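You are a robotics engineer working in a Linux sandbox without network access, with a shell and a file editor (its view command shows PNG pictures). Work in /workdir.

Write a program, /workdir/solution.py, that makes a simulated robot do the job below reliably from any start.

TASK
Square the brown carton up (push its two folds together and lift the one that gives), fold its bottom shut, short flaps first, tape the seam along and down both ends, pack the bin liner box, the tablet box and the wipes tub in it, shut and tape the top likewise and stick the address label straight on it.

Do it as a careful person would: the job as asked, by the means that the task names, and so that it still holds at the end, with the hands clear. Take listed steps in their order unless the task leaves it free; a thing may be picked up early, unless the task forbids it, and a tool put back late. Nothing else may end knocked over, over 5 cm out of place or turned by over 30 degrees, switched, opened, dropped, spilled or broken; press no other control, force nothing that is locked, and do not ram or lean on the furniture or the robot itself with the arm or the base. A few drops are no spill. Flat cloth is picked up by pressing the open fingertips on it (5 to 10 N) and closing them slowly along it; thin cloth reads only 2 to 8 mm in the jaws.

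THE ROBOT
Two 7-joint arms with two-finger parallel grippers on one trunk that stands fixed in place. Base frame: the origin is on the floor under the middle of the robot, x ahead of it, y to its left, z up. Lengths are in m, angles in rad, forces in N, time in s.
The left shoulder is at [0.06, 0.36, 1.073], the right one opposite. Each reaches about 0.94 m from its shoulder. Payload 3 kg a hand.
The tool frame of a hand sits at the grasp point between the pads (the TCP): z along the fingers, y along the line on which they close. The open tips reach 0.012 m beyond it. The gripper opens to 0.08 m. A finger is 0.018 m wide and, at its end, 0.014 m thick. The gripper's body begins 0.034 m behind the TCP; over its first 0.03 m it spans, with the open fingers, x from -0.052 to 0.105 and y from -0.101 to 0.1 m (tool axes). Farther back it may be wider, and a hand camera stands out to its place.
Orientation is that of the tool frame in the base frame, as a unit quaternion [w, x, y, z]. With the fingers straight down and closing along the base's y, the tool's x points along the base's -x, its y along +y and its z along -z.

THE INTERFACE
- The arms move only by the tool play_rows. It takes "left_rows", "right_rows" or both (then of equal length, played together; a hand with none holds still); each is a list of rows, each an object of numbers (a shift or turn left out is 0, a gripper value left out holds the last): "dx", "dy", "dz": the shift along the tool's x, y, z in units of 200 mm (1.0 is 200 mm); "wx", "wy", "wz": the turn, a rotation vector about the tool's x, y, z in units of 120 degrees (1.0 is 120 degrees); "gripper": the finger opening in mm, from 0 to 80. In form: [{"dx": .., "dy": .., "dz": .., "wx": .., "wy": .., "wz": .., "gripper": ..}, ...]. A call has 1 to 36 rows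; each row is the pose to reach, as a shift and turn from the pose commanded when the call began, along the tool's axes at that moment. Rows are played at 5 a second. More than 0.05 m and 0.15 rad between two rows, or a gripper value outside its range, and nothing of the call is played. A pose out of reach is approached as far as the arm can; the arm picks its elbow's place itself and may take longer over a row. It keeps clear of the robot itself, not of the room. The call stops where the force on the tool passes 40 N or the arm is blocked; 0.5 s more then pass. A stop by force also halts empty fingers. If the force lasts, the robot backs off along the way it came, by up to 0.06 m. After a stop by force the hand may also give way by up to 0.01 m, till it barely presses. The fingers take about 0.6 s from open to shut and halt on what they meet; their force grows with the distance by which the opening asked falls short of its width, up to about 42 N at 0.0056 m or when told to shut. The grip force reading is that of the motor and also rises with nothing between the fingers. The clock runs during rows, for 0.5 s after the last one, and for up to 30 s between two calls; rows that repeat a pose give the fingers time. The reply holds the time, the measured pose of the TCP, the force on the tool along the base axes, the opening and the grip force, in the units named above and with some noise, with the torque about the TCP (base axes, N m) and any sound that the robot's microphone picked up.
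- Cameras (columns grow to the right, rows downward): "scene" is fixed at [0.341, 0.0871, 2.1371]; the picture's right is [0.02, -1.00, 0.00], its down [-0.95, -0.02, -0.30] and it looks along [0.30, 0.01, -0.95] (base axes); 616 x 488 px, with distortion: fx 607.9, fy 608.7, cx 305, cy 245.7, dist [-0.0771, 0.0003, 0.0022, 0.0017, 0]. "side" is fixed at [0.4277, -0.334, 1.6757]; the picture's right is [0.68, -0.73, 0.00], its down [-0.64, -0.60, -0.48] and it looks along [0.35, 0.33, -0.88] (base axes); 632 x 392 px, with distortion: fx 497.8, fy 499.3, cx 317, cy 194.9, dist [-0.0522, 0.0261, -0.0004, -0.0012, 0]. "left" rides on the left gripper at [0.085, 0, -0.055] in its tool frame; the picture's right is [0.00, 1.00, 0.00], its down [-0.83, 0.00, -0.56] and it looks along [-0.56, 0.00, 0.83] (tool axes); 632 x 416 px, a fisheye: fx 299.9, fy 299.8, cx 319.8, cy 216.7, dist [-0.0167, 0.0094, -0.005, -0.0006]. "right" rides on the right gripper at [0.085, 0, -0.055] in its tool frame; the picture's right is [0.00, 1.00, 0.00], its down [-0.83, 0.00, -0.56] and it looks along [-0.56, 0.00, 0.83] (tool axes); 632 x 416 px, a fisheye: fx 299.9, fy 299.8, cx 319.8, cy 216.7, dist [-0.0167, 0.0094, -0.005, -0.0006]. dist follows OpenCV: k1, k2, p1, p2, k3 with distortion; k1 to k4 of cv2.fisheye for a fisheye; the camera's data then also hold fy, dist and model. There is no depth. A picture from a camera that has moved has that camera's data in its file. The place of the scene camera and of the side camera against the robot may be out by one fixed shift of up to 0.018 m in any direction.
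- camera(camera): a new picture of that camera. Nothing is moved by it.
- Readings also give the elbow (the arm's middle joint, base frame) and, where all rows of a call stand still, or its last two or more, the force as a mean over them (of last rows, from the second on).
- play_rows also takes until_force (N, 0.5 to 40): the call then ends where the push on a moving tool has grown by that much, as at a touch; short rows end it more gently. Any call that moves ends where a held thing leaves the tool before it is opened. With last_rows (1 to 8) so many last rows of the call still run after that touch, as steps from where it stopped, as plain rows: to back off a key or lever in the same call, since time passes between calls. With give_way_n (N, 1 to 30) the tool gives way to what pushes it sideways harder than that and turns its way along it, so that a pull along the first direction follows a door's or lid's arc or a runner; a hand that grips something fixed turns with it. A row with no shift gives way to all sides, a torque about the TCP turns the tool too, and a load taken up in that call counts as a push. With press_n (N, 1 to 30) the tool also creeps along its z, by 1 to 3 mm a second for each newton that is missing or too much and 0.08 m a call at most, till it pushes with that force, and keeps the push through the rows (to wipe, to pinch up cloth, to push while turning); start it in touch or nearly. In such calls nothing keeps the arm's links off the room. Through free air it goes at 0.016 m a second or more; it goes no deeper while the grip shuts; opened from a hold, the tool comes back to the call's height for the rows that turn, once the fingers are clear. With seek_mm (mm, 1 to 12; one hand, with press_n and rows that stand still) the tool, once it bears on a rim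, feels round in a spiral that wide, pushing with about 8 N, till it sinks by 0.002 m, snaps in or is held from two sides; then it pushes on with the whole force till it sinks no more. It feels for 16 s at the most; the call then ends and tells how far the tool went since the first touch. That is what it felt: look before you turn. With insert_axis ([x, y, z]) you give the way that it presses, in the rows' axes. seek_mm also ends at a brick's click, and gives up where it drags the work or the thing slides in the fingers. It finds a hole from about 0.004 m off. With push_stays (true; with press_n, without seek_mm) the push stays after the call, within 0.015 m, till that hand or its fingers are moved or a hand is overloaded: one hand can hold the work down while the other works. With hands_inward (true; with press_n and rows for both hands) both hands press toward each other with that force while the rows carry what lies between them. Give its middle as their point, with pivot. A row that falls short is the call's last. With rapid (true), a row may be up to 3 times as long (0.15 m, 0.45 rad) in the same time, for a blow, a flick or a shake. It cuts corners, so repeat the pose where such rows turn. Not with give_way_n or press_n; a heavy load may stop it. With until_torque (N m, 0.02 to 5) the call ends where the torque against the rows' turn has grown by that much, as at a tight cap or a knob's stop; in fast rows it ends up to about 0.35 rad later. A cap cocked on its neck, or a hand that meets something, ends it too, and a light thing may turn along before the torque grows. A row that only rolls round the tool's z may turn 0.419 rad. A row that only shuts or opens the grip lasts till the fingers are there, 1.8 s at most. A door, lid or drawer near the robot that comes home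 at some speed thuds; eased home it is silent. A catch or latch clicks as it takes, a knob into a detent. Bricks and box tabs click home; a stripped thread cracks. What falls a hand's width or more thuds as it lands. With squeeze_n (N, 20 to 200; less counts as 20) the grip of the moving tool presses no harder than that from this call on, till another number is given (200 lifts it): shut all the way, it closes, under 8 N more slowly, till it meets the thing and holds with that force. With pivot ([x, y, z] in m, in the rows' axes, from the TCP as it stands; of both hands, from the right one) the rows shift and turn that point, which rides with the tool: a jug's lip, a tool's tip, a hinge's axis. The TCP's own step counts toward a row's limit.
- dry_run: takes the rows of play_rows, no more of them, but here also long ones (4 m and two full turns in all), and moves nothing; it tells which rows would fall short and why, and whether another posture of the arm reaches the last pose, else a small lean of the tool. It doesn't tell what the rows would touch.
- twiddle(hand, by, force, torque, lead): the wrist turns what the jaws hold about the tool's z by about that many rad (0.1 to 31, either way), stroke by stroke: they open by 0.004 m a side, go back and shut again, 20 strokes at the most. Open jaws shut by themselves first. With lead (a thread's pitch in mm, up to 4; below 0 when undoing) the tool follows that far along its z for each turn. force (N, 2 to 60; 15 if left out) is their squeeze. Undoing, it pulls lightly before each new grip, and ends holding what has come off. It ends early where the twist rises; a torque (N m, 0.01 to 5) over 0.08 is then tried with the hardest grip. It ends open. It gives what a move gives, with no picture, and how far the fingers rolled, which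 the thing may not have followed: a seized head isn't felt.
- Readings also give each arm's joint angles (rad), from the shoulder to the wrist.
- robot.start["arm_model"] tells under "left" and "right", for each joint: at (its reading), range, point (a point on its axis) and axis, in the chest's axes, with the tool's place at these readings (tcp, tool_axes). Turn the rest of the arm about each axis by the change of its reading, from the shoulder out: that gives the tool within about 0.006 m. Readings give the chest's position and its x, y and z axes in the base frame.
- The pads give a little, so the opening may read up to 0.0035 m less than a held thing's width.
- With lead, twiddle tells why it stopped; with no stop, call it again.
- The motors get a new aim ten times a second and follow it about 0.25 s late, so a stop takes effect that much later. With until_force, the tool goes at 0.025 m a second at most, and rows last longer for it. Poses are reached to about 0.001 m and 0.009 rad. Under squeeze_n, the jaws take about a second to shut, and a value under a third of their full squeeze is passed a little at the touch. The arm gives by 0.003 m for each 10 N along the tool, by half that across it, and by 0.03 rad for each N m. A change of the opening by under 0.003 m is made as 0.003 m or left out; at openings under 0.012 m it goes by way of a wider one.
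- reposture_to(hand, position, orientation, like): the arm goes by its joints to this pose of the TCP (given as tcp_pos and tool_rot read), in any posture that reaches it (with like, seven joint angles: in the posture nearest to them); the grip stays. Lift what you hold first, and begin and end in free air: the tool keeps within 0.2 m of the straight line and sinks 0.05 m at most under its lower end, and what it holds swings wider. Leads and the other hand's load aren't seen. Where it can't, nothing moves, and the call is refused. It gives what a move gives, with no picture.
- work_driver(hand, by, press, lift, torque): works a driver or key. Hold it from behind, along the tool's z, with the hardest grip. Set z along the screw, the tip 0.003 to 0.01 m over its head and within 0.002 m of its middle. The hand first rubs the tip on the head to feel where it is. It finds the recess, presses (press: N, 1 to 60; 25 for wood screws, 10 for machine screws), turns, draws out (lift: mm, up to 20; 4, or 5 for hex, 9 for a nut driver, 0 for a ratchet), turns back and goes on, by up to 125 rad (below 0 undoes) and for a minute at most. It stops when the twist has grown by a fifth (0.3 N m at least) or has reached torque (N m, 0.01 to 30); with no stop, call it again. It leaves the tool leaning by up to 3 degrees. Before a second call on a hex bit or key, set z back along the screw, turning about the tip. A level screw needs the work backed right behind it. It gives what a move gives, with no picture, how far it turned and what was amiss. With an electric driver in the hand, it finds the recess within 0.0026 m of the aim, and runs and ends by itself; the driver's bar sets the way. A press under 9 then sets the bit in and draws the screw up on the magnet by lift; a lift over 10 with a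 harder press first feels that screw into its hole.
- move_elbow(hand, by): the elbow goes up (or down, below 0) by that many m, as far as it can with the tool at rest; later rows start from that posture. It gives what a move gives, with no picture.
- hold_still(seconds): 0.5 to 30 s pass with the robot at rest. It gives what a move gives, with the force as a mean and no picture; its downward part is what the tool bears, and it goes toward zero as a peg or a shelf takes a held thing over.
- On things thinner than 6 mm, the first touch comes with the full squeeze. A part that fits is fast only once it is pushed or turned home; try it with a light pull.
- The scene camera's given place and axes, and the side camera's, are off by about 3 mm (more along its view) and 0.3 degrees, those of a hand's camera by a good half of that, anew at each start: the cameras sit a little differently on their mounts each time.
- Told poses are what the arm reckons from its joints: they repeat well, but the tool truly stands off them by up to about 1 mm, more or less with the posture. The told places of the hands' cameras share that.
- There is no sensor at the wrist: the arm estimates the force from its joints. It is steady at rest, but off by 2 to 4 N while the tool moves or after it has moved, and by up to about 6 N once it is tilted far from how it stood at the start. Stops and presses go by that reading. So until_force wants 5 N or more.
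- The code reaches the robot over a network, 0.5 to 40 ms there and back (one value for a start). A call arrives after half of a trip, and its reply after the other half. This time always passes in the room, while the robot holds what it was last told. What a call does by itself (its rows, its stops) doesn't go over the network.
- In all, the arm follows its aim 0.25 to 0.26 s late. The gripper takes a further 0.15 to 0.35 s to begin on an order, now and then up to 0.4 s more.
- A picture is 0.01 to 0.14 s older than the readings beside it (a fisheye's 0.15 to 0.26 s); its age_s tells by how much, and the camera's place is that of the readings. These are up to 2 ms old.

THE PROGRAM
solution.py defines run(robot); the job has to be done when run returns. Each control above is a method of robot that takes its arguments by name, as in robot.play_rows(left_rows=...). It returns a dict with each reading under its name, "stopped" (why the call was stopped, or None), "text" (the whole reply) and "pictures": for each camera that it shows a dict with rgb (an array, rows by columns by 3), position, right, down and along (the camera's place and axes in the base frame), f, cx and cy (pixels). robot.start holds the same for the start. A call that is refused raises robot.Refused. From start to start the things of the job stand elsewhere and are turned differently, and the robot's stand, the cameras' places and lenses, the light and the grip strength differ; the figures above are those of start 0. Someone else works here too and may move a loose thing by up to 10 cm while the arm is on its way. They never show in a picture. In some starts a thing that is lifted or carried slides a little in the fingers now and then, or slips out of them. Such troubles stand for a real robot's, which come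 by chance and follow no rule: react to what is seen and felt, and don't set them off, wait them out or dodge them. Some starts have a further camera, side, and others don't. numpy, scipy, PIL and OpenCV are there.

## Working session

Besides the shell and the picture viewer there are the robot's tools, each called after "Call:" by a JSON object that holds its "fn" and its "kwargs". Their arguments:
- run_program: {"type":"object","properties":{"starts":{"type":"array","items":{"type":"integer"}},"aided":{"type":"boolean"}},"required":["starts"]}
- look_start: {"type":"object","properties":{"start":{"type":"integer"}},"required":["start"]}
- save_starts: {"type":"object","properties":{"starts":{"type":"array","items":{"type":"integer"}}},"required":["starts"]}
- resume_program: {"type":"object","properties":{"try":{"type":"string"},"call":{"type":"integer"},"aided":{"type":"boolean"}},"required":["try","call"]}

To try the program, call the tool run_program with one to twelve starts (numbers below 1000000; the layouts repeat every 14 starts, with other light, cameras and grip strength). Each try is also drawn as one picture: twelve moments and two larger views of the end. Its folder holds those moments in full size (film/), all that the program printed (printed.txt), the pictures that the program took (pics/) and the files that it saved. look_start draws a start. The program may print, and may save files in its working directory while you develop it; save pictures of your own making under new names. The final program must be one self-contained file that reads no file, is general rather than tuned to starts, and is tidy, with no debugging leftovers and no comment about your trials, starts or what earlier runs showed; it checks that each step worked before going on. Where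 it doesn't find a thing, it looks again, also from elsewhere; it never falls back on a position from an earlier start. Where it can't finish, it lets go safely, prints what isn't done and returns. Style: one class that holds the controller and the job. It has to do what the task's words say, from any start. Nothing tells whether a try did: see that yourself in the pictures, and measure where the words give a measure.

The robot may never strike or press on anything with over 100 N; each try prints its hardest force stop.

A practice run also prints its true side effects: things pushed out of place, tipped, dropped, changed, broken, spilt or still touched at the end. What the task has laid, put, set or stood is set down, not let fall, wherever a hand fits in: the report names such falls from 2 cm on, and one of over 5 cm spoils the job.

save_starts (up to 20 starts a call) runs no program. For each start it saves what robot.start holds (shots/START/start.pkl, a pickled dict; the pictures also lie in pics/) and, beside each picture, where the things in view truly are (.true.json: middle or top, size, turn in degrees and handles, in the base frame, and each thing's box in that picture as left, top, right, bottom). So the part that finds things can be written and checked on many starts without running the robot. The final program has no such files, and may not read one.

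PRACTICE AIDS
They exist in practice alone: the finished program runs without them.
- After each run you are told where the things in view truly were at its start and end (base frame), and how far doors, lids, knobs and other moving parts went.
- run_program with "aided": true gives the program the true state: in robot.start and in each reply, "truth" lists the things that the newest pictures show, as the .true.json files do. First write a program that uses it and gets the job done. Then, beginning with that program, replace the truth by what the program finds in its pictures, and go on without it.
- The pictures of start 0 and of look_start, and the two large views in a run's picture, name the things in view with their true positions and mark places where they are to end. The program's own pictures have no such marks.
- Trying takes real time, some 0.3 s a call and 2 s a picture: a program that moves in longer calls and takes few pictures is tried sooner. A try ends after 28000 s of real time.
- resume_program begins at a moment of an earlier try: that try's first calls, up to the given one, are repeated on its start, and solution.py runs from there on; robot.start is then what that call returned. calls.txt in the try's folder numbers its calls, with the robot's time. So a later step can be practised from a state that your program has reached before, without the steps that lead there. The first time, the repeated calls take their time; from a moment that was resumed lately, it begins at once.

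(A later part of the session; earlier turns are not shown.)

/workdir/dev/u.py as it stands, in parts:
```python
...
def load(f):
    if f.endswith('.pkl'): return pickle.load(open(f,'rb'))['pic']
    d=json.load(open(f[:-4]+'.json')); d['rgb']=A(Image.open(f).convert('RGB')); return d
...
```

```bash
cd /workdir/dev; cat p/e_flaps.py
```

```text
    # The flaps

    @property
    def left(self):
        return heading(self.carton[2] + 90)

    @property
    def near(self):
        return -heading(self.carton[2])

    def on(self, left, near, up):
        """A point counted from the middle of the standing carton's rim."""
        return spot(self.carton, self.top + up) + self.left * left + self.near * near

    def on_long_flap(self, side, angle, radius, face, axes, gap=0.0):
        """The pose that touches the outer (face 1) or inner (face -1) face of a long flap folded in by this angle."""
        out = self.left * side
        normal = face * (out * cos(angle) + UP * sin(angle))
        point = self.on(side * (WIDTH + CARD) / 2, 0, 0) + (UP * cos(angle) - out * sin(angle)) * radius
        return touching(point + normal * (CARD / 2 + gap), normal, axes)

    def spread_long_flaps(self):
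        """Bend both long flaps outward, out of the way of the short ones and of the goods, and take out any shear."""
        def both(angle, slide, gap=0.0):
            return {hand: shifted(self.on_long_flap(side, angle, 0.051, -1, leaning(self.left * side, 8), gap), self.near * side * slide)
                    for hand, side in SIDE.items()}

        for _ in tries("the long flaps don't stay open", 4):
            self.find_standing((0, -42), (0,), front=True)
            if max(self.carton[4:6]) < -28:
                return
            start, slide = min(max(self.carton[4:6]), 2), -0.09 * sin(self.carton[3]) * (self.top > TABLE + WIDTH)
            self.travel(both(start, 0, 0.012), {LEFT: 0, RIGHT: 0})
            self.play_both([both(angle, 0) for angle in np.linspace(start, -77, 12)] + [both(-77, slide * t) for t in (0.3, 0.6, 1)])
            self.wait(8)
            self.play_both([both(angle, slide) for angle in np.linspace(-68, -28, 4)])

    def crease_pose(self, end, angle, rise=0.0):
        """The shut fingertips bear on the free edge of the near (end 1) or far (end -1) short flap.

        They stand askew to the edge, so that it can't slip in between them.
        """
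        lean, sunk = (np.interp(angle, (25, 60), limits) for limits in ((26, 16), (0.008, 0.005)))
        height = FLAP * cos(angle) + CARD / 2 * sin(angle) + 0.014 * np.tan(np.radians(max(angle - 90, 0))) - sunk
        edge = self.on(-0.012, end * ((LENGTH + CARD) / 2 - FLAP * sin(angle)), height + rise)
        return held_at(edge, leaning(heading(-104), lean, -1), (-0.009, 0, 0.012))

    def fold_short_flaps(self):
        for _ in tries("the short flaps don't stay down", 6):
            self.find_standing((-42,), (62, 0))
            if min(self.carton[6:8]) > 40:
                return
            end, start = (-1, self.carton[6]) if self.carton[6] <= 40 else (1, self.carton[7])
            self.travel({RIGHT: self.crease_pose(end, start, 0.01), LEFT: shifted(self.aim[LEFT], self.left * 0.1)},
                        {RIGHT: 0}, over=self.top + FLAP + 0.05)
            self.play({RIGHT: [self.crease_pose(end, angle) for angle in np.r_[start, start, np.linspace(start, 108, 22)]]})
            self.wait(8)
            self.play({RIGHT: [self.crease_pose(end, angle) for angle in np.linspace(100, 50, 5)]})

    def push_pose(self, hand, angle, gap=0.0):
        if hand == LEFT:
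            axes = leaning(self.left, np.interp(angle, (-30, 60, 90), (75, 70, 52)))
            return self.on_long_flap(1, angle, np.interp(angle, (-15, 40), (0.071, 0.055)), 1, axes, gap)
        return self.on_long_flap(-1, angle, 0.058, 1, leaning(-self.left, np.interp(angle, (-40, 20), (60, 42)), -1), gap)

    def fold_long_flaps(self):
        """Hold both short flaps flat with the right hand, fold the left long flap on them, then the right one."""
        def hold(height):
            return held_at(self.on(-0.02, 0, height), leaning(-self.left, 28, -1), (-0.009, 0, 0.012))

        def push(hand, first, last, count):
            self.play({hand: [self.push_pose(hand, angle) for angle in np.linspace(first, last, count)]})

        def outside(hand):
            return shifted(self.push_pose(hand, -40, 0.02), self.left * SIDE[hand] * 0.035)

        self.find_standing((-42, 52), (62,))
        self.travel({LEFT: outside(LEFT), RIGHT: hold(0.045)}, {LEFT: 0, RIGHT: 0.08})
        self.play({LEFT: [self.push_pose(LEFT, -40, 0.012)], RIGHT: [hold(-0.011)]}, step=0.008)
        push(LEFT, -40, 70, 25)
        position, axes = shifted(self.aim[RIGHT], UP * 0.02)
        self.play({RIGHT: [(position, axes), (position - axes[:, 2] * 0.09, axes)]}, step=0.035)
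        push(LEFT, 75, 94, 5)
        self.travel({RIGHT: outside(RIGHT)}, {RIGHT: 0}, over=self.top + FLAP + 0.04)
        self.play({RIGHT: [self.push_pose(RIGHT, -40, 0.012)]}, step=0.02)
        push(RIGHT, -40, 92, 20)
        self.wait(8)
        self.play({hand: [self.push_pose(hand, angle) for angle in np.linspace(86, 40, 6)] for hand in SIDE})
        self.play({hand: [shifted(self.aim[hand], UP * 0.07 + self.left * side * 0.08)] for hand, side in SIDE.items()})
        self.find_standing((52, -30), (90,))
        if min(self.carton[4:6]) < 35:
            raise RuntimeError("the long flaps don't stay down")

    # The tape

    def holding_gun(self, origin, axes):
        """The pose of the right hand that has the gun there."""
        return origin + axes @ (self.hold[0], 0, self.hold[1]), axes @ turn(Y, self.hold[2]) @ DOWN

    def gun_pose(self, rise):
        return self.holding_gun(spot(self.places[GUN], 0.779 + rise), turn(UP, self.places[GUN][2]))

    def roller_pose(self, near, up, lean=0.0):
        """The pose that has the gun's roller there, with the handle leaning towards the robot."""
        axes = turn(self.left, -lean) @ np.column_stack([-UP, -self.near, -self.left])
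        return self.holding_gun(self.on(0, near, up) - axes @ ROLLER, axes)

    def check_hold(self):
        """See how the gun has shifted in the jaws. Tells whether it can be worked with."""
        picture = self.picture(RIGHT)
        picture["free"][300:] = False
        picture["free"][350:412, 290:350] = True
        guesses = [np.r_[self.hold + change, 0, 0] for change in ((0, 0, 0), (0, 0, -10), (-0.04, 0, -5))]
        hold, score = match([picture], [paint(picture, "red")], lambda hold, _: handle_shape(hold, self.pose(RIGHT)),
                            guesses, np.array([0.01, 0.003, 6, 0.003, 1]))
        if score > 0.8:
            self.hold = np.r_[hold[0] - np.clip(hold[0] - GUN_HOLD[0], -0.003, 0.003), hold[1:3]]
        return score > 0.8

    def take_gun(self):
        for _ in tries("the tape gun can't be picked up", 5):
            place, self.hold = self.places[GUN], GUN_HOLD
            picture, = self.pictures_from({RIGHT: self.gun_pose(0.14)})
            if not self.spot_thing(GUN, picture):
                self.survey(RIGHT, [GUN])
            elif np.linalg.norm((self.places[GUN] - place) * (1, 1, 0.001)) < 0.02:
                self.settle({RIGHT: [self.gun_pose(0.06)]}, {RIGHT: 0.036}, step=0.03)
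                blocked = self.play({RIGHT: [self.gun_pose(0)]}, step=0.01, until_force=9)
                if not blocked and abs(self.jaws(RIGHT, 0) - 0.022) < 0.003:
                    self.put_down = self.put_gun_back
                    self.nudge(RIGHT, UP * 0.03, step=0.006)
                    self.nudge(RIGHT, UP * 0.22, step=0.03)
                    return
                self.jaws(RIGHT, 0.036)

    def put_gun_back(self):
        position, axes = self.aim[RIGHT]
        clear = spot(position - self.left * 0.1, max(position[2] + 0.03, 1.06))
        self.settle({RIGHT: [(clear, axes), (np.array([0.58, -0.33, 1.15]), axes), self.gun_pose(0.28), self.gun_pose(0.1)]}, step=0.035)
        self.check_hold()
        if not self.play({RIGHT: [self.gun_pose(0.012)]}, step=0.01, until_force=12):
            self.play({RIGHT: [self.gun_pose(-0.01)]}, step=0.004, until_force=7)
        self.release(RIGHT, 0.036)
        self.nudge(RIGHT, UP * 0.1)

    def run_roller(self, stages):
        """Lead the roller through these places. Tells whether tape was heard to come off the roll."""
        self.play({RIGHT: [self.roller_pose(*stage) for stage in stages]})
        return "rip" in self.state["text"].partition("heard:")[2].partition("\n")[0]

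    def lay_strip(self, tail):
        """Hold the flaps shut and run the gun up the far end, along the seam and down the near end."""
        def straddle(height):
            return self.on(0, 0.078, height + 0.012), facing(-UP, self.near)

        self.hold = GUN_HOLD
        self.travel({LEFT: straddle(0.06), RIGHT: self.gun_pose(0.2)}, {LEFT: 0.036})
        self.play({LEFT: [straddle(-0.003)]}, step=0.01)
        self.take_gun()
        start = self.roller_pose(-0.14, 0.1 - tail)
        self.settle({RIGHT: [(np.array([0.68, -0.36, 1.12]), self.aim[RIGHT][1]), (np.array([0.72, -0.3, 1.18]), start[1]), start]}, step=0.035)
        if not self.check_hold():
            raise RuntimeError("the tape gun has slipped")
        self.settle({RIGHT: [self.roller_pose(-0.14, up - tail) for up in (0.08, 0)]}, step=0.02)
        self.run_roller([(near, -tail) for near in (-0.134, -0.128, -0.124, -0.12, -0.117, -0.116, -0.116, -0.116)])
        corner = [(-0.1175, -0.005), (-0.119, 0.002), (-0.119, 0.009), (-0.117, 0.015), (-0.112, 0.018), (-0.104, 0.018)]
        if not self.run_roller([(-0.116, up) for up in np.linspace(0.005 - tail, -0.011, 8)] + corner
                               + [(-0.102, 0.014), (-0.102, 0.012)] + [(near, 0.012) for near in np.linspace(-0.098, -0.065, 8)]):
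            raise RuntimeError("the tape doesn't take")
        anchor = touching(self.on(0.052, 0.02, CARD / 2), UP, leaning(self.left, 45))
        self.nudge(LEFT, UP * 0.03)
        self.settle({LEFT: [shifted(anchor, (self.left + UP) * 0.06), shifted(anchor, UP * 0.01)]}, {LEFT: 0})
        self.play({LEFT: [shifted(anchor, -UP * 0.006)]}, step=0.005)
        self.run_roller([(near, 0.012) for near in np.linspace(-0.06, 0.09, 20)])
        self.run_roller([(0.09 + 0.01 * t, 0.012 - 0.003 * t, 55 * t) for t in np.linspace(0, 1, 14)[1:]])
        corner = [(0.105, 0.01, 55), (0.11, 0.012, 55), (0.117, 0.017, 58), (0.126, 0.015, 64), (0.131, 0.007, 71),
                  (0.132, -0.002, 78), (0.13, -0.007, 84), (0.125, -0.007, 84)]
        self.run_roller(corner + [(0.12, up, 84) for up in np.linspace(-0.007, -tail, 10)])
        self.run_roller([(0.12, -tail, lean) for lean in (77, 70, 63, 56, 50, 46, 46, 42, 42, 42)])
        self.run_roller([(near, -tail, 42) for near in np.linspace(0.125, 0.165, 6)])
        self.nudge(LEFT, self.left * 0.03 + UP * 0.06)
        self.put_gun_back()

    def taped(self, picture, line):
        """Whether tape lies along these points: there the colour is fuller than on the card beside them."""
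        outer, *inner, other = (sample(picture, line + self.left * offset)[1] for offset in (-0.05, -0.011, 0.011, 0.05))
        return np.mean(np.minimum(*inner) > (outer + other) / 2 + 0.07) > 0.85

    def seam_is_taped(self):
        def wall(end):
            return [self.on(0, end * HALF_LENGTH, up) for up in np.linspace(-0.035, -0.008, 10)]

        self.find_standing((90,), (90,))
        self.nudge(LEFT, self.left * 0.15)
        axes = turn(UP, self.carton[2]) @ DOWN
        near, = self.pictures_from({RIGHT: (self.on(-0.03, 0.15, 0.1), axes)})
        far, = self.pictures_from({RIGHT: (self.on(-0.05, -0.125, 0.06), turn(self.left, -20) @ turn(UP, 160) @ axes)})
        self.travel({RIGHT: self.side_views(1.08)[RIGHT]})
        seam = [self.on(0, along, CARD) for along in np.linspace(-0.105, 0.105, 30)]
        return self.taped(near, wall(1)) and self.taped(near, seam) and self.taped(far, wall(-1))

    def tape(self, tail):
        for _ in tries("the tape doesn't lie along the seam and down both ends"):
            self.slide_to_bench()
            self.lay_strip(tail)
            if self.seam_is_taped():
                return

    # The label

    def take_label(self):
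        """Pinch the end that stands out over the feeder and peel the label off."""
        for _ in tries("the label can't be taken", 4):
            place = self.places[LABEL]
            ahead = heading(place[2])
            picture, = self.pictures_from({LEFT: (spot(place, 0.96) - ahead * 0.12, leaning(-ahead, 15))})
            if not self.spot_thing(LABEL, picture):
                self.survey(LEFT, [LABEL])
                continue
            ahead = heading(self.places[LABEL][2])
            tips = spot(self.places[LABEL], TABLE + SIZES[LABEL][2]) - ahead * 0.044
            self.travel({LEFT: label_pose(tips - ahead * 0.04, ahead, 40)}, {LEFT: 0.03}, over=0.93)
            self.play({LEFT: [label_pose(tips, ahead, 40), label_pose(tips + UP * 0.009, ahead, 40)]}, step=0.008)
            self.jaws(LEFT, 0)
            self.nudge(LEFT, UP * 0.1, step=0.006)
            if self.opening(LEFT) > 0.0001:
                return

    def stick_label(self):
        """Let the hanging end of the label down on the left flap and lower the rest after it."""
        self.find_standing((90,), (90,))
        self.take_label()
        ahead, end = -self.near, self.on(0.037, -0.052, 0.002)
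        self.travel({LEFT: label_pose(end - ahead * 0.077 + UP * 0.09, ahead, 30)}, over=self.top + 0.13)
        self.wait(1)
        stages = ((0.077, 0.064, 30), (0.086, 0.05, 38), (0.092, 0.038, 48), (0.094, 0.03, 55))
        self.play({LEFT: [label_pose(end - ahead * back + UP * up, ahead, pitch) for back, up, pitch in stages]}, step=0.004, swing=3)
        self.jaws(LEFT, 0.014)
        self.nudge(LEFT, UP * 0.02 - ahead * 0.03, step=0.004)
        self.find_label()

    def find_label(self):
        """The place of the label on the carton."""
        def shape(place, _):
            return [corners + UP * (self.top + CARD / 2 - TABLE - SIZES[LABEL][2]) for corners in thing_shape(LABEL, place)]

        pictures, masks = self.find_standing((90,), (90,)), []
        lid = [block(self.on(0, 0, CARD / 2), self.near * LENGTH, self.left * WIDTH, UP * 0.001)]
        for picture in pictures:
            pixels = np.argwhere(np.ones_like(picture["free"]))[:, ::-1]
            inside = miss(picture, rays(picture, pixels), lid).reshape(picture["free"].shape) < 0
            masks.append(filled(paint(picture, "pale") & inside, 300))
        guess = np.r_[self.on(0.037, 0, 0)[:2], self.carton[2]]
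        place, score = match(pictures, masks, shape, [guess], np.array([0.03, 0.03, 20]))
        if score < 0.6:
            raise RuntimeError("the label isn't on the carton")
        return place

    def press_label(self):
        place = self.find_label()
        along = heading(place[2])
        middle, axes = spot(place, self.top), facing(-UP, -along)
        self.travel({LEFT: (middle + along * 0.045 + UP * 0.04, axes), RIGHT: shifted(self.aim[RIGHT], -Y * 0.15)}, {LEFT: 0.03})
        for ahead in np.linspace(0.045, -0.045, 4):
            self.play({LEFT: [(middle + along * ahead + UP * up, axes) for up in (0.025, 0.016, 0.012, 0.009, 0.009, 0.009)]})
            self.nudge(LEFT, UP * 0.016)
        if abs(self.find_label()[2] - self.carton[2]) > 6:
            raise RuntimeError("the label is askew")
```

Call:
{"fn": "resume_program", "kwargs": {"try": "056_start45", "call": 138, "aided": true}}

```text
start 45: the program crashed; ended at 415 s after 27 calls; force stops 1, the hardest at 40 N; side effects: parcel gun is still touched; parcel back bottom is still touched; picture: runs/057_start45/film.png
truly, at the start (base frame, m): brown carton middle [0.652, -0.002, 0.752], turned 74.0 degrees; bin liner box middle [0.676, 0.429, 0.772], turned -156.0 degrees; brown carton inside top [0.695, -0.014, 0.828], turned 74.0 degrees; tablet box middle [0.818, 0.35, 0.775], turned 46.0 degrees; wipes tub middle [0.628, 0.339, 0.785], turned -97.0 degrees; address label middle [0.928, 0.32, 0.825], turned -101.0 degrees; brown carton right top flap middle [0.621, 0.199, 0.754], turned to -0.0 degrees (shut 90.0, open 0.0); brown carton back top flap middle [0.608, 0.167, 0.761], turned to 0.0 degrees (shut 90.0, open 0.0); brown carton left wall middle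 [0.642, -0.036, 0.758], turned to 2.0 degrees (shut 90.0, open 0.0); brown carton left bottom flap middle [0.724, -0.059, 0.758], turned to 0.0 degrees (shut 90.0, open 0.0); brown carton left top flap middle [0.561, -0.012, 0.758], turned to 0.0 degrees (shut 90.0, open 0.0); brown carton front bottom flap middle [0.737, -0.027, 0.752], turned to 0.0 degrees (shut 90.0, open 0.0); brown carton back wall middle [0.693, 0.142, 0.761], turned to 178.0 degrees (shut 90.0, open 0.0); brown carton front top flap middle [0.567, 0.022, 0.752], turned to 0.0 degrees (shut 90.0, open 0.0); brown carton back bottom flap middle [0.779, 0.118, 0.761], turned to 0.0 degrees (shut 90.0, open 0.0); leaflet middle [1.006, -0.011, 0.883], turned -103.0 degrees
truly, at the end (base frame, m): brown carton middle [0.66, 0.021, 0.876], turned -178.0 degrees; bin liner box middle [0.676, 0.429, 0.772], turned -156.0 degrees; brown carton inside top [0.662, -0.056, 0.921], turned -178.0 degrees; tablet box middle [0.818, 0.35, 0.775], turned 46.0 degrees; wipes tub middle [0.628, 0.339, 0.785], turned -97.0 degrees; address label middle [0.928, 0.32, 0.825], turned -101.0 degrees; brown carton right bottom flap middle [0.587, -0.059, 0.923], turned to 90.0 degrees (shut 90.0, open 0.0); red tape gun middle [0.769, -0.046, 1.021], turned 174.0 degrees; brown carton right wall middle [0.549, -0.059, 0.876], turned to 88.4 degrees (shut 90.0, open 0.0); brown carton back bottom flap middle [0.66, -0.095, 0.927], turned to 90.3 degrees (shut 90.0, open 0.0); brown carton front bottom flap middle [0.661, -0.017, 0.927], turned to 90.3 degrees (shut 90.0, open 0.0); brown carton left bottom flap middle [0.734, -0.053, 0.923], turned to 90.0 degrees (shut 90.0, open 0.0); brown carton back wall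 middle [0.661, -0.133, 0.876], turned to 91.6 degrees (shut 90.0, open 0.0); brown carton left wall middle [0.772, -0.053, 0.876], turned to 88.4 degrees (shut 90.0, open 0.0); brown carton right top flap middle [0.549, -0.059, 0.792], turned to -0.0 degrees (shut 90.0, open 0.0); brown carton back top flap middle [0.661, -0.133, 0.788], turned to 0.1 degrees (shut 90.0, open 0.0)
truly, parts that move: brown carton right top flap turns from 90 (shut) to 0 (open) degrees: -0 at the start, -0 to -0 on the way, -0 at the end; brown carton back top flap turns from 90 (shut) to 0 (open) degrees: 0 at the start, 0 to 2.8 on the way, 0.1 at the end; brown carton left wall turns from 90 (shut) to 0 (open) degrees: 2 at the start, 2 to 134.3 on the way, 88.4 at the end; brown carton left bottom flap turns from 90 (shut) to 0 (open) degrees: 0 at the start, 0 to 108.4 on the way, 90 at the end; brown carton left top flap turns from 90 (shut) to 0 (open) degrees: 0 at the start, 0 to 0 on the way, -0 at the end; brown carton front bottom flap turns from 90 (shut) to 0 (open) degrees: 0 at the start, -74.4 to 90.3 on the way, 90.3 at the end; brown carton back wall turns from 90 (shut) to 0 (open) degrees: 178 at the start, 45.7 to 178 on the way, 91.6 at the end; brown carton front top flap turns from 90 (shut) to 0 (open) degrees: 0 at the start, 0 to 7.3 on the way, 1.9 at the end
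The carton is packed, taped and labelled.
Traceback (most recent call last):
  File "solution.py", line 1330, in run
    if 'experiment' in globals(): experiment(job)
                                  ~~~~~~~~~~^^^^^
  File "solution.py", line 1356, in experiment
    self.run_roller([(-0.04, 0.012, lean) for lean in np.linspace(0, -40, 8)]); say('cut')
    ~~~~~~~~~~~~~~~^^^^^^^^^^^^^^^^^^^^^^^^^^^^^^^^^^^^^^^^^^^^^^^^^^^^^^^^^^^
  File "solution.py", line 1060, in run_roller
    self.play({RIGHT: [self.roller_pose(*stage) for stage in stages]})
    ~~~~~~~~~^^^^^^^^^^^^^^^^^^^^^^^^^^^^^^^^^^^^^^^^^^^^^^^^^^^^^^^^^
  File "solution.py", line 459, in play
    raise RuntimeError(f"the arm was stopped: {stopped}")
RuntimeError: the arm was stopped: stopped in row 3 (right hand): the force on the tool passed its limit at 40 N (the readings are from after the stop); the commanded pose is now the measured one
```

```bash
cd /workdir; cat dev/hook.py; cat dev/mk.py; cat dev/lg.sh
```

```text
# ---------------- dev hook ----------------
import pickle, base64, sys as _sys, traceback
np.set_printoptions(precision=4, suppress=True, linewidth=220)
_log = open('log.txt', 'w', buffering=1)
def L(*a): print(*a, file=_log)
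def _f(v, n=0): return '[' + ' '.join(f'{x:.{n}f}' for x in v) + ']'
def _who():
    fr = _sys._getframe(1); names = []
    while fr:
        n = fr.f_code.co_name
        if fr.f_lineno < HOOKLINE and n not in ('play', 'play_both', 'nudge', 'settle', 'work', 'run', '<listcomp>', '<lambda>', '<dictcomp>', 'picture', 'pictures_from') and fr.f_globals is globals(): names.append(f'{n}:{fr.f_lineno}')
        fr = fr.f_back
    return '<'.join(names[:2])
class Spy:
    def __init__(s, robot):
        s.r = robot; s.start = robot.start; s.Refused = robot.Refused; s.n = CALL0; s.T = {}; s.fresh = {}; s.last = dict(robot.start); s.job = None
    def __getattr__(s, name):
        fn = getattr(s.r, name)
        def call(**kw):
            s.n += 1
            try: r = fn(**kw)
            except s.Refused as e:
                L(s.n, name, _who(), 'REFUSED', e); raise
            t = r.get('truth'); t = (t['things'] if isinstance(t, dict) else t) or []
            if name == 'camera':
                s.T.update({x['name']: x for x in t}); s.fresh.update({x['name']: s.n for x in t})
                pc = dict(r['pictures'][kw['camera']]); rgb = pc.pop('rgb')
                pickle.dump(dict(pic=pc, png=cv2.imencode('.png', rgb)[1], truth=t, mount=s.job.mounts.get(kw['camera']), carton=s.job.carton, top=s.job.top, places=s.job.places), open(f"c{s.n:03d}_{kw['camera']}.pkl", 'wb'))
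                L(s.n, 'pic', kw['camera'], _who())
                return r
            s.last.update(r)
            hs = [h for h in SIDE if h + '_rows' in kw or kw.get('hand') == h] or list(SIDE)
            o = f"{s.n} t{r.get('time', 0):.0f} {_who()} {'' if name == 'play_rows' else name}"
            for h in hs:
                if h + '_tcp_pos' in r: o += f" |{h[0]} {_f(np.array(r[h + '_tcp_pos']) * 1000)} F{_f(r[h + '_force'], 1)} w{r[h + '_gripper_width'] * 1000:.1f} g{r[h + '_grip_force']:.0f} T{_f(r[h + '_ft_torque'], 2)} q{_f(r[h + '_joint angles'], 1)}"
            L(o)
            for l in r['text'].split('\n'):
                if l and not l.startswith(('left_', 'right_', 'time', 'chest', 'truth', 'left joints', 'right joints', 'stops so far', 'taken')): L('     >>', l[:200])
            return r
        return call
class Dev(CartonPacker):
    def truth_carton(s):
        T = {n: t for n, t in s.robot.T.items() if s.robot.fresh[n] > s.robot.n - 3 and n.startswith('brown')}
        c = T.get('brown carton'); o = ''
        if c: o += f"front {c['centre']} yaw {c['yaw']} tilt {c['tilt']} "
        if 'brown carton inside' in T: o += f"inside {T['brown carton inside']['top']} "
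        return o + ' '.join(f"{n.split()[2][0]}{n.split()[3][0].upper()}={t['now']}" for n, t in sorted(T.items(), key=lambda x: x[0].split()[::-1]) if 'now' in t and abs(t['now']) > 1)
    def match_carton(s, *a):
        r = super().match_carton(*a); L('   FIT', None if r[0] is None else (_f(r[0][:2] * 1000, 1), _f(r[0][2:], 1)), f'sc {r[1]:.2f}'); L('   TRUE', s.truth_carton()); return r
    def calibrate(s, *a):
        r = super().calibrate(*a); L('   CAL', r, s.carton, [_f(m * [1, 1, 1, 1e3, 1e3, 1e3], 2) for m in s.mounts.values()]); return r
    def check_hold(s):
        r = super().check_hold(); L('   HOLD', r, _f(s.hold * [1e3, 1e3, 1], 1), f'sc {LASTSCORE[0]:.2f}'); return r
    def taped(s, p, line):
        r = super().taped(p, line); L('   TAPED', r, _f([np.median(sample(p, line + s.left * o)[1]) for o in (-.05, -.011, .011, .05)], 2)); return r
    def is_packed(s, n):
        r = super().is_packed(n); L('   PACKED', n, r); return r
    def find_label(s):
        try: r = super().find_label()
        finally: L(f'   LABEL sc {LASTSCORE[0]:.2f}', s.robot.T.get('address label'))
        L('   LABEL at', _f((spot(r) - spot(s.carton)) @ turn(UP, s.carton[2]) * 1000, 1), f'{r[2] - s.carton[2]:.1f}'); return r
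    def slot_shade(s, p, yaw):
        r = super().slot_shade(p, yaw); L(f'   slot {yaw:.0f} {r:.2f}'); return r
    def spot_thing(s, name, picture):
        r = super().spot_thing(name, picture); t = s.robot.T.get('red tape gun' if name == GUN else name); o = f'   SPOT {name} {r} {s.places.get(name)} sc {LASTSCORE[0]:.2f}'
        if t and name in s.places:
            c = t['handles'][0] if name == GUN else t['centre']; p = s.places[name]
            o += f" err {_f((p[:2] - c[:2]) * 1000, 1)} {wrap(p[2] - t['yaw'] - 90 * (name == LABEL), 180):.1f} z{c[2]} tilt {t['tilt']}"
        L(o); return r
    def steps(s):
        def wrap_step(i, name, fn):
            def go():
                L(f'=== stage {i} {name} after call {s.robot.n}')
                if i not in _saved: _saved.add(i); pickle.dump((s.robot.n, {k: v for k, v in vars(s).items() if k not in ('robot', 'state')}), open(f'stage{i}.pkl', 'wb'))
                try: fn()
                except RuntimeError as e: L('!!! TROUBLE', e); print('trouble in', name, ':', str(e)[:110]); raise
                except BaseException: L(traceback.format_exc()[-900:]); raise
            return go
        return [(n, wrap_step(i, n, f)) for i, (n, f) in enumerate(super().steps())][FIRST:LAST]
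_saved = set(); LASTSCORE = [0]; _match = match
def match(*a, **k):
    r = _match(*a, **k); LASTSCORE[0] = r[1]; return r
def run(robot):
    spy = Spy(robot); job = Dev(spy); spy.job = job
    if STATE: vars(job).update(pickle.loads(base64.b64decode(STATE)))
    job.work()
    if 'experiment' in globals(): experiment(job)
    L('END', spy.n, spy.last['time'])
"""mk.py [last] [run_dir first] | mk.py final"""
import sys,glob,pickle,base64
src=''.join(open(f).read() for f in sorted(glob.glob('/workdir/dev/p/*.py')))
a=sys.argv[1:]
if a[:1]==['final']: open('/workdir/solution.py','w').write(src); sys.exit()
exp=''
if a and a[0].endswith('.py'): exp='\n'+open('/workdir/dev/'+a[0]).read(); a=a[1:]
last=int(a[0]) if a else 99; first=0; state=None; call=0
if len(a)>1:
    first=int(a[2]); call,st=pickle.load(open(f'{a[1]}/stage{first}.pkl','rb')); state=base64.b64encode(pickle.dumps(st)).decode(); print('resume at call',call)
open('/workdir/solution.py','w').write(src+f'\nHOOKLINE={src.count(chr(10))}; FIRST={first}; LAST={last}; CALL0={call}; STATE={state!r}\n'+open('/workdir/dev/hook.py').read()+exp)
#!/bin/bash
# lg.sh run first_stage [last_stage] : compact log
awk -v a="=== stage $2 " -v b="=== stage $((${3:-$2}+1)) " 'index($0,a){p=1} index($0,b){p=0} p' /workdir/runs/$1/log.txt | sed -E 's/ q\[[^]]*\]//g; s/:[0-9]+<[a-z_<>]+:/:/; s/; the commanded pose.*//; s/the force on the tool changed by as much as was asked/touch/' | grep -v "^Trace\|File \"\|try: fn\|~~\|raise \| pic "
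```

```bash
cd /workdir; grep -v " pic " runs/057_start45/log.txt | sed -E 's/ q\[[^]]*\]//g' | tail -45
```

```text
139 t361 travel:491<find_carton:523  |l [662 115 1085] F[1.3 0.9 1.7] w79.4 g0 T[-0.21 0.11 -0.03] |r [662 -226 1087] F[-1.5 -1.4 0.2] w79.9 g0 T[0.17 -0.04 0.03]
   FIT ('[662.2 -55.5]', '[1.6 -2.4 53.4 53.1 90.0 90.0]') sc 0.97
   TRUE front [0.661, 0.02, 0.876] yaw -179.0 tilt 90 inside [0.663, -0.056, 0.921] bB=51.5 fB=52.7 lB=88.3 rB=88.3 fT=1.9 bW=91.6 lW=88.4
142 t367 travel:491  |l [583 -58 999] F[1.9 0.6 1.1] w35.6 g0 T[-0.07 0.27 -0.02] |r [793 -453 980] F[1.3 0.2 1.5] w79.9 g0 T[-0.18 0.06 0.03]
143 t368   |l [585 -59 941] F[1.2 -0.1 12.3] w34.8 g0 T[0.30 0.26 0.10]
144 t371 travel:491<take_gun:1035  |r [794 -453 920] F[-0.2 -1.0 1.4] w79.9 g0 T[-0.17 -0.02 0.03]
   SPOT tape gun True [ 0.7474 -0.4881 33.6304] sc 1.00 err [1.4 -0.1] 0.6 z0.779 tilt 0
146 t373 take_gun:1039  |r [795 -455 840] F[0.3 -0.2 1.7] w36.2 g0 T[-0.05 -0.02 0.01]
147 t376 take_gun:1040  |r [796 -455 780] F[0.4 -0.1 0.7] w36.2 g0 T[-0.12 0.05 -0.10]
148 t377 jaws:469<take_gun:1041  |r [796 -455 780] F[-0.3 -0.3 0.6] w21.9 g23 T[-0.10 -0.22 -0.10]
149 t378 take_gun:1043  |r [796 -457 810] F[-0.8 0.1 -4.3] w21.9 g23 T[-0.51 0.09 -0.10]
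150 t380 take_gun:1044  |r [796 -456 1029] F[0.0 0.2 -4.2] w21.9 g23 T[-0.34 0.34 -0.07]
151 t388   |r [765 -208 1173] F[-4.6 -6.2 -1.1] w21.9 g23 T[0.23 0.08 -0.25]
152 t390   |r [838 -51 1160] F[-5.1 -6.1 -2.8] w21.9 g23 T[0.46 0.25 -0.16]
   HOLD True [58.0 0.3 -1.0] sc 1.00
154 t392   |r [836 -50 1060] F[-5.5 -6.8 -2.7] w21.9 g24 T[0.43 0.36 -0.33]
WALL --- -0.116 0.044 Ty 0.00 F [0.0 0.0 0.0] w21.9 
155 t395 run_roller:1060  |r [813 -52 1060] F[0.1 -4.4 -2.5] w22.1 g23 T[0.55 -0.41 -0.22]
     >> heard: rip
WALL touch Ty -0.77 F [5.6 2.4 0.2] w22.1  rip
156 t396 run_roller:1060  |r [814 -51 1074] F[-1.2 -6.1 -3.5] w22.1 g23 T[0.71 -0.33 -0.40]
WALL up -0.03 Ty -0.69 F [4.3 0.7 -0.8] w22.1 
157 t397 run_roller:1060  |r [813 -51 1093] F[-1.8 -5.5 -3.4] w22.1 g23 T[0.53 -0.41 -0.25]
WALL up -0.011 Ty -0.77 F [3.7 1.3 -0.7] w22.1 
158 t398 run_roller:1060  |r [815 -50 1106] F[-2.8 -6.3 -1.4] w22.1 g22 T[0.47 -0.08 -0.14]
WALL (-0.119, 0.002) Ty -0.44 F [2.7 0.5 1.3] w22.1 
159 t399 run_roller:1060  |r [813 -51 1118] F[-4.0 -6.1 -2.8] w21.9 g23 T[0.50 0.32 -0.14]
WALL (-0.117, 0.015) Ty -0.04 F [1.5 0.7 -0.1] w21.9 
160 t400 run_roller:1060  |r [800 -50 1121] F[-4.6 -6.0 -1.5] w21.9 g23 T[0.18 0.25 -0.26]
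WALL (-0.104, 0.018) Ty -0.11 F [0.9 0.8 1.2] w21.9 
161 t401 run_roller:1060  |r [798 -51 1117] F[-3.8 -6.0 2.4] w21.9 g23 T[0.17 0.30 -0.19]
     >> heard: snap, rip
WALL (-0.102, 0.012) Ty -0.06 F [1.7 0.8 5.1] w21.9  snap, rip
162 t403 run_roller:1060  |r [736 -52 1117] F[-3.6 -5.5 4.4] w21.9 g23 T[0.42 0.22 -0.24]
     >> heard: rip
WALL (np.float64(-0.04), 0.012) Ty -0.14 F [1.9 1.3 7.1] w21.9  rip
WALL front [0.661, 0.019, 0.876] yaw -178.0 tilt 90 inside [0.664, -0.058, 0.921] bB=90.2 fB=90.3 lB=90.0 rB=90.0 bW=91.5 lW=88.5
164 t411 run_roller:1060  |r [798 -51 1091] F[-4.9 -6.3 -3.3] w24.3 g22 T[0.47 -0.10 -0.32]
     >> heard: rip, snap
165 t414 run_roller:1060  |r [791 -46 1010] F[-6.1 -6.2 0.7] w24.3 g23 T[0.26 0.20 -0.44]
     >> stopped in row 3 (right hand): the force on the tool passed its limit at 40 N (the readings are from after the stop); the commanded pose is now the measured one
```

View /workdir/runs/057_start45/film.png

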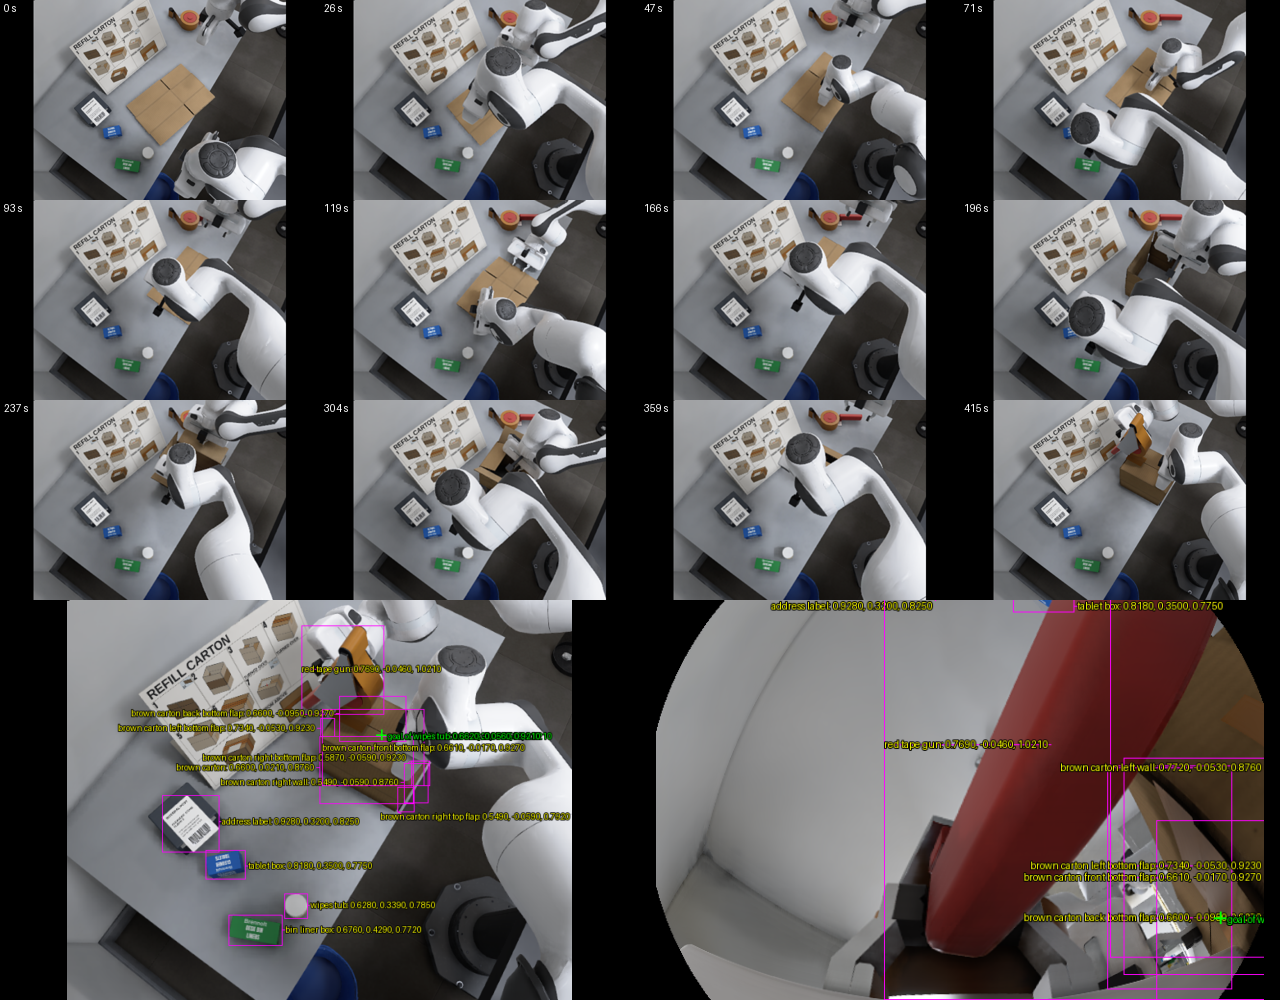

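```bash
cd /workdir/dev; cat vt.py; ls ../runs/057_start45; python3 -c "
from vt import *
import cv2, pickle
ims=[]
for n in ('057_start45/c145_right','057_start45/c153_right'):
    d=pickle.load(open('../runs/'+n+'.pkl','rb')); ims.append(cv2.resize(cv2.imdecode(d['png'],1)[...,::-1],None,fx=1.5,fy=1.5))
cv2.imwrite('v.png',np.vstack(ims))
"
```

```text
import sys,pickle,glob,time,json; sys.path.insert(0,'/workdir/dev')
exec(''.join(open(f).read() for f in sorted(glob.glob('/workdir/dev/p/*.py'))))
from PIL import Image
np.set_printoptions(precision=4, suppress=True, linewidth=200)
def raw(f):
    d=pickle.load(open(glob.glob(f if f.startswith('/') else f'/workdir/runs/{f}*')[0],'rb'))
    if 'png' in d: d['pic']['rgb']=cv2.imdecode(d['png'],1)
    return d
def ld(f,cal=True):
    d=raw(f); t=d.get('truth') or []; t=t['things'] if isinstance(t,dict) else t
    m=d.get('mount'); pc=remounted(develop(d['pic']),m if cal and m is not None else np.zeros(6)); pc['hand']=LEFT if 'left' in glob.glob(f if f.startswith('/') else f'/workdir/runs/{f}*')[0] else RIGHT; pc['d']=d
    return pc,{x['name']:x for x in t}
def overlay(pc,mask,solids):
    im=pc['rgb'].copy()
    if mask is not None:
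        e=cv2.morphologyEx(mask.astype(np.uint8),cv2.MORPH_GRADIENT,np.ones((2,2)))>0; im[e]=(0,255,255)
    if solids is not None:
        g=np.argwhere(np.ones(im.shape[:2]))[:,::-1]; m=miss(pc,rays(pc,g),solids).reshape(im.shape[:2]); im[np.abs(m)<0.5]=(255,0,255)
    im[~pc['free']]//=2
    return im
def sheet(ims,cols=3,f='/workdir/dev/v.png',size=(632,416)):
    ims=[cv2.resize(i,size,interpolation=cv2.INTER_AREA if i.shape[1]>size[0] else cv2.INTER_CUBIC) for i in ims]; ims=ims+[ims[0]*0]*(-len(ims)%cols)
    Image.fromarray(np.vstack([np.hstack(ims[i:i+cols]) for i in range(0,len(ims),cols)])).save(f)
c140_left.pkl
c141_right.pkl
c145_right.pkl
c153_right.pkl
c163_right.pkl
calls.txt
film
film.png
log.txt
pics
printed.txt
solution.py
```

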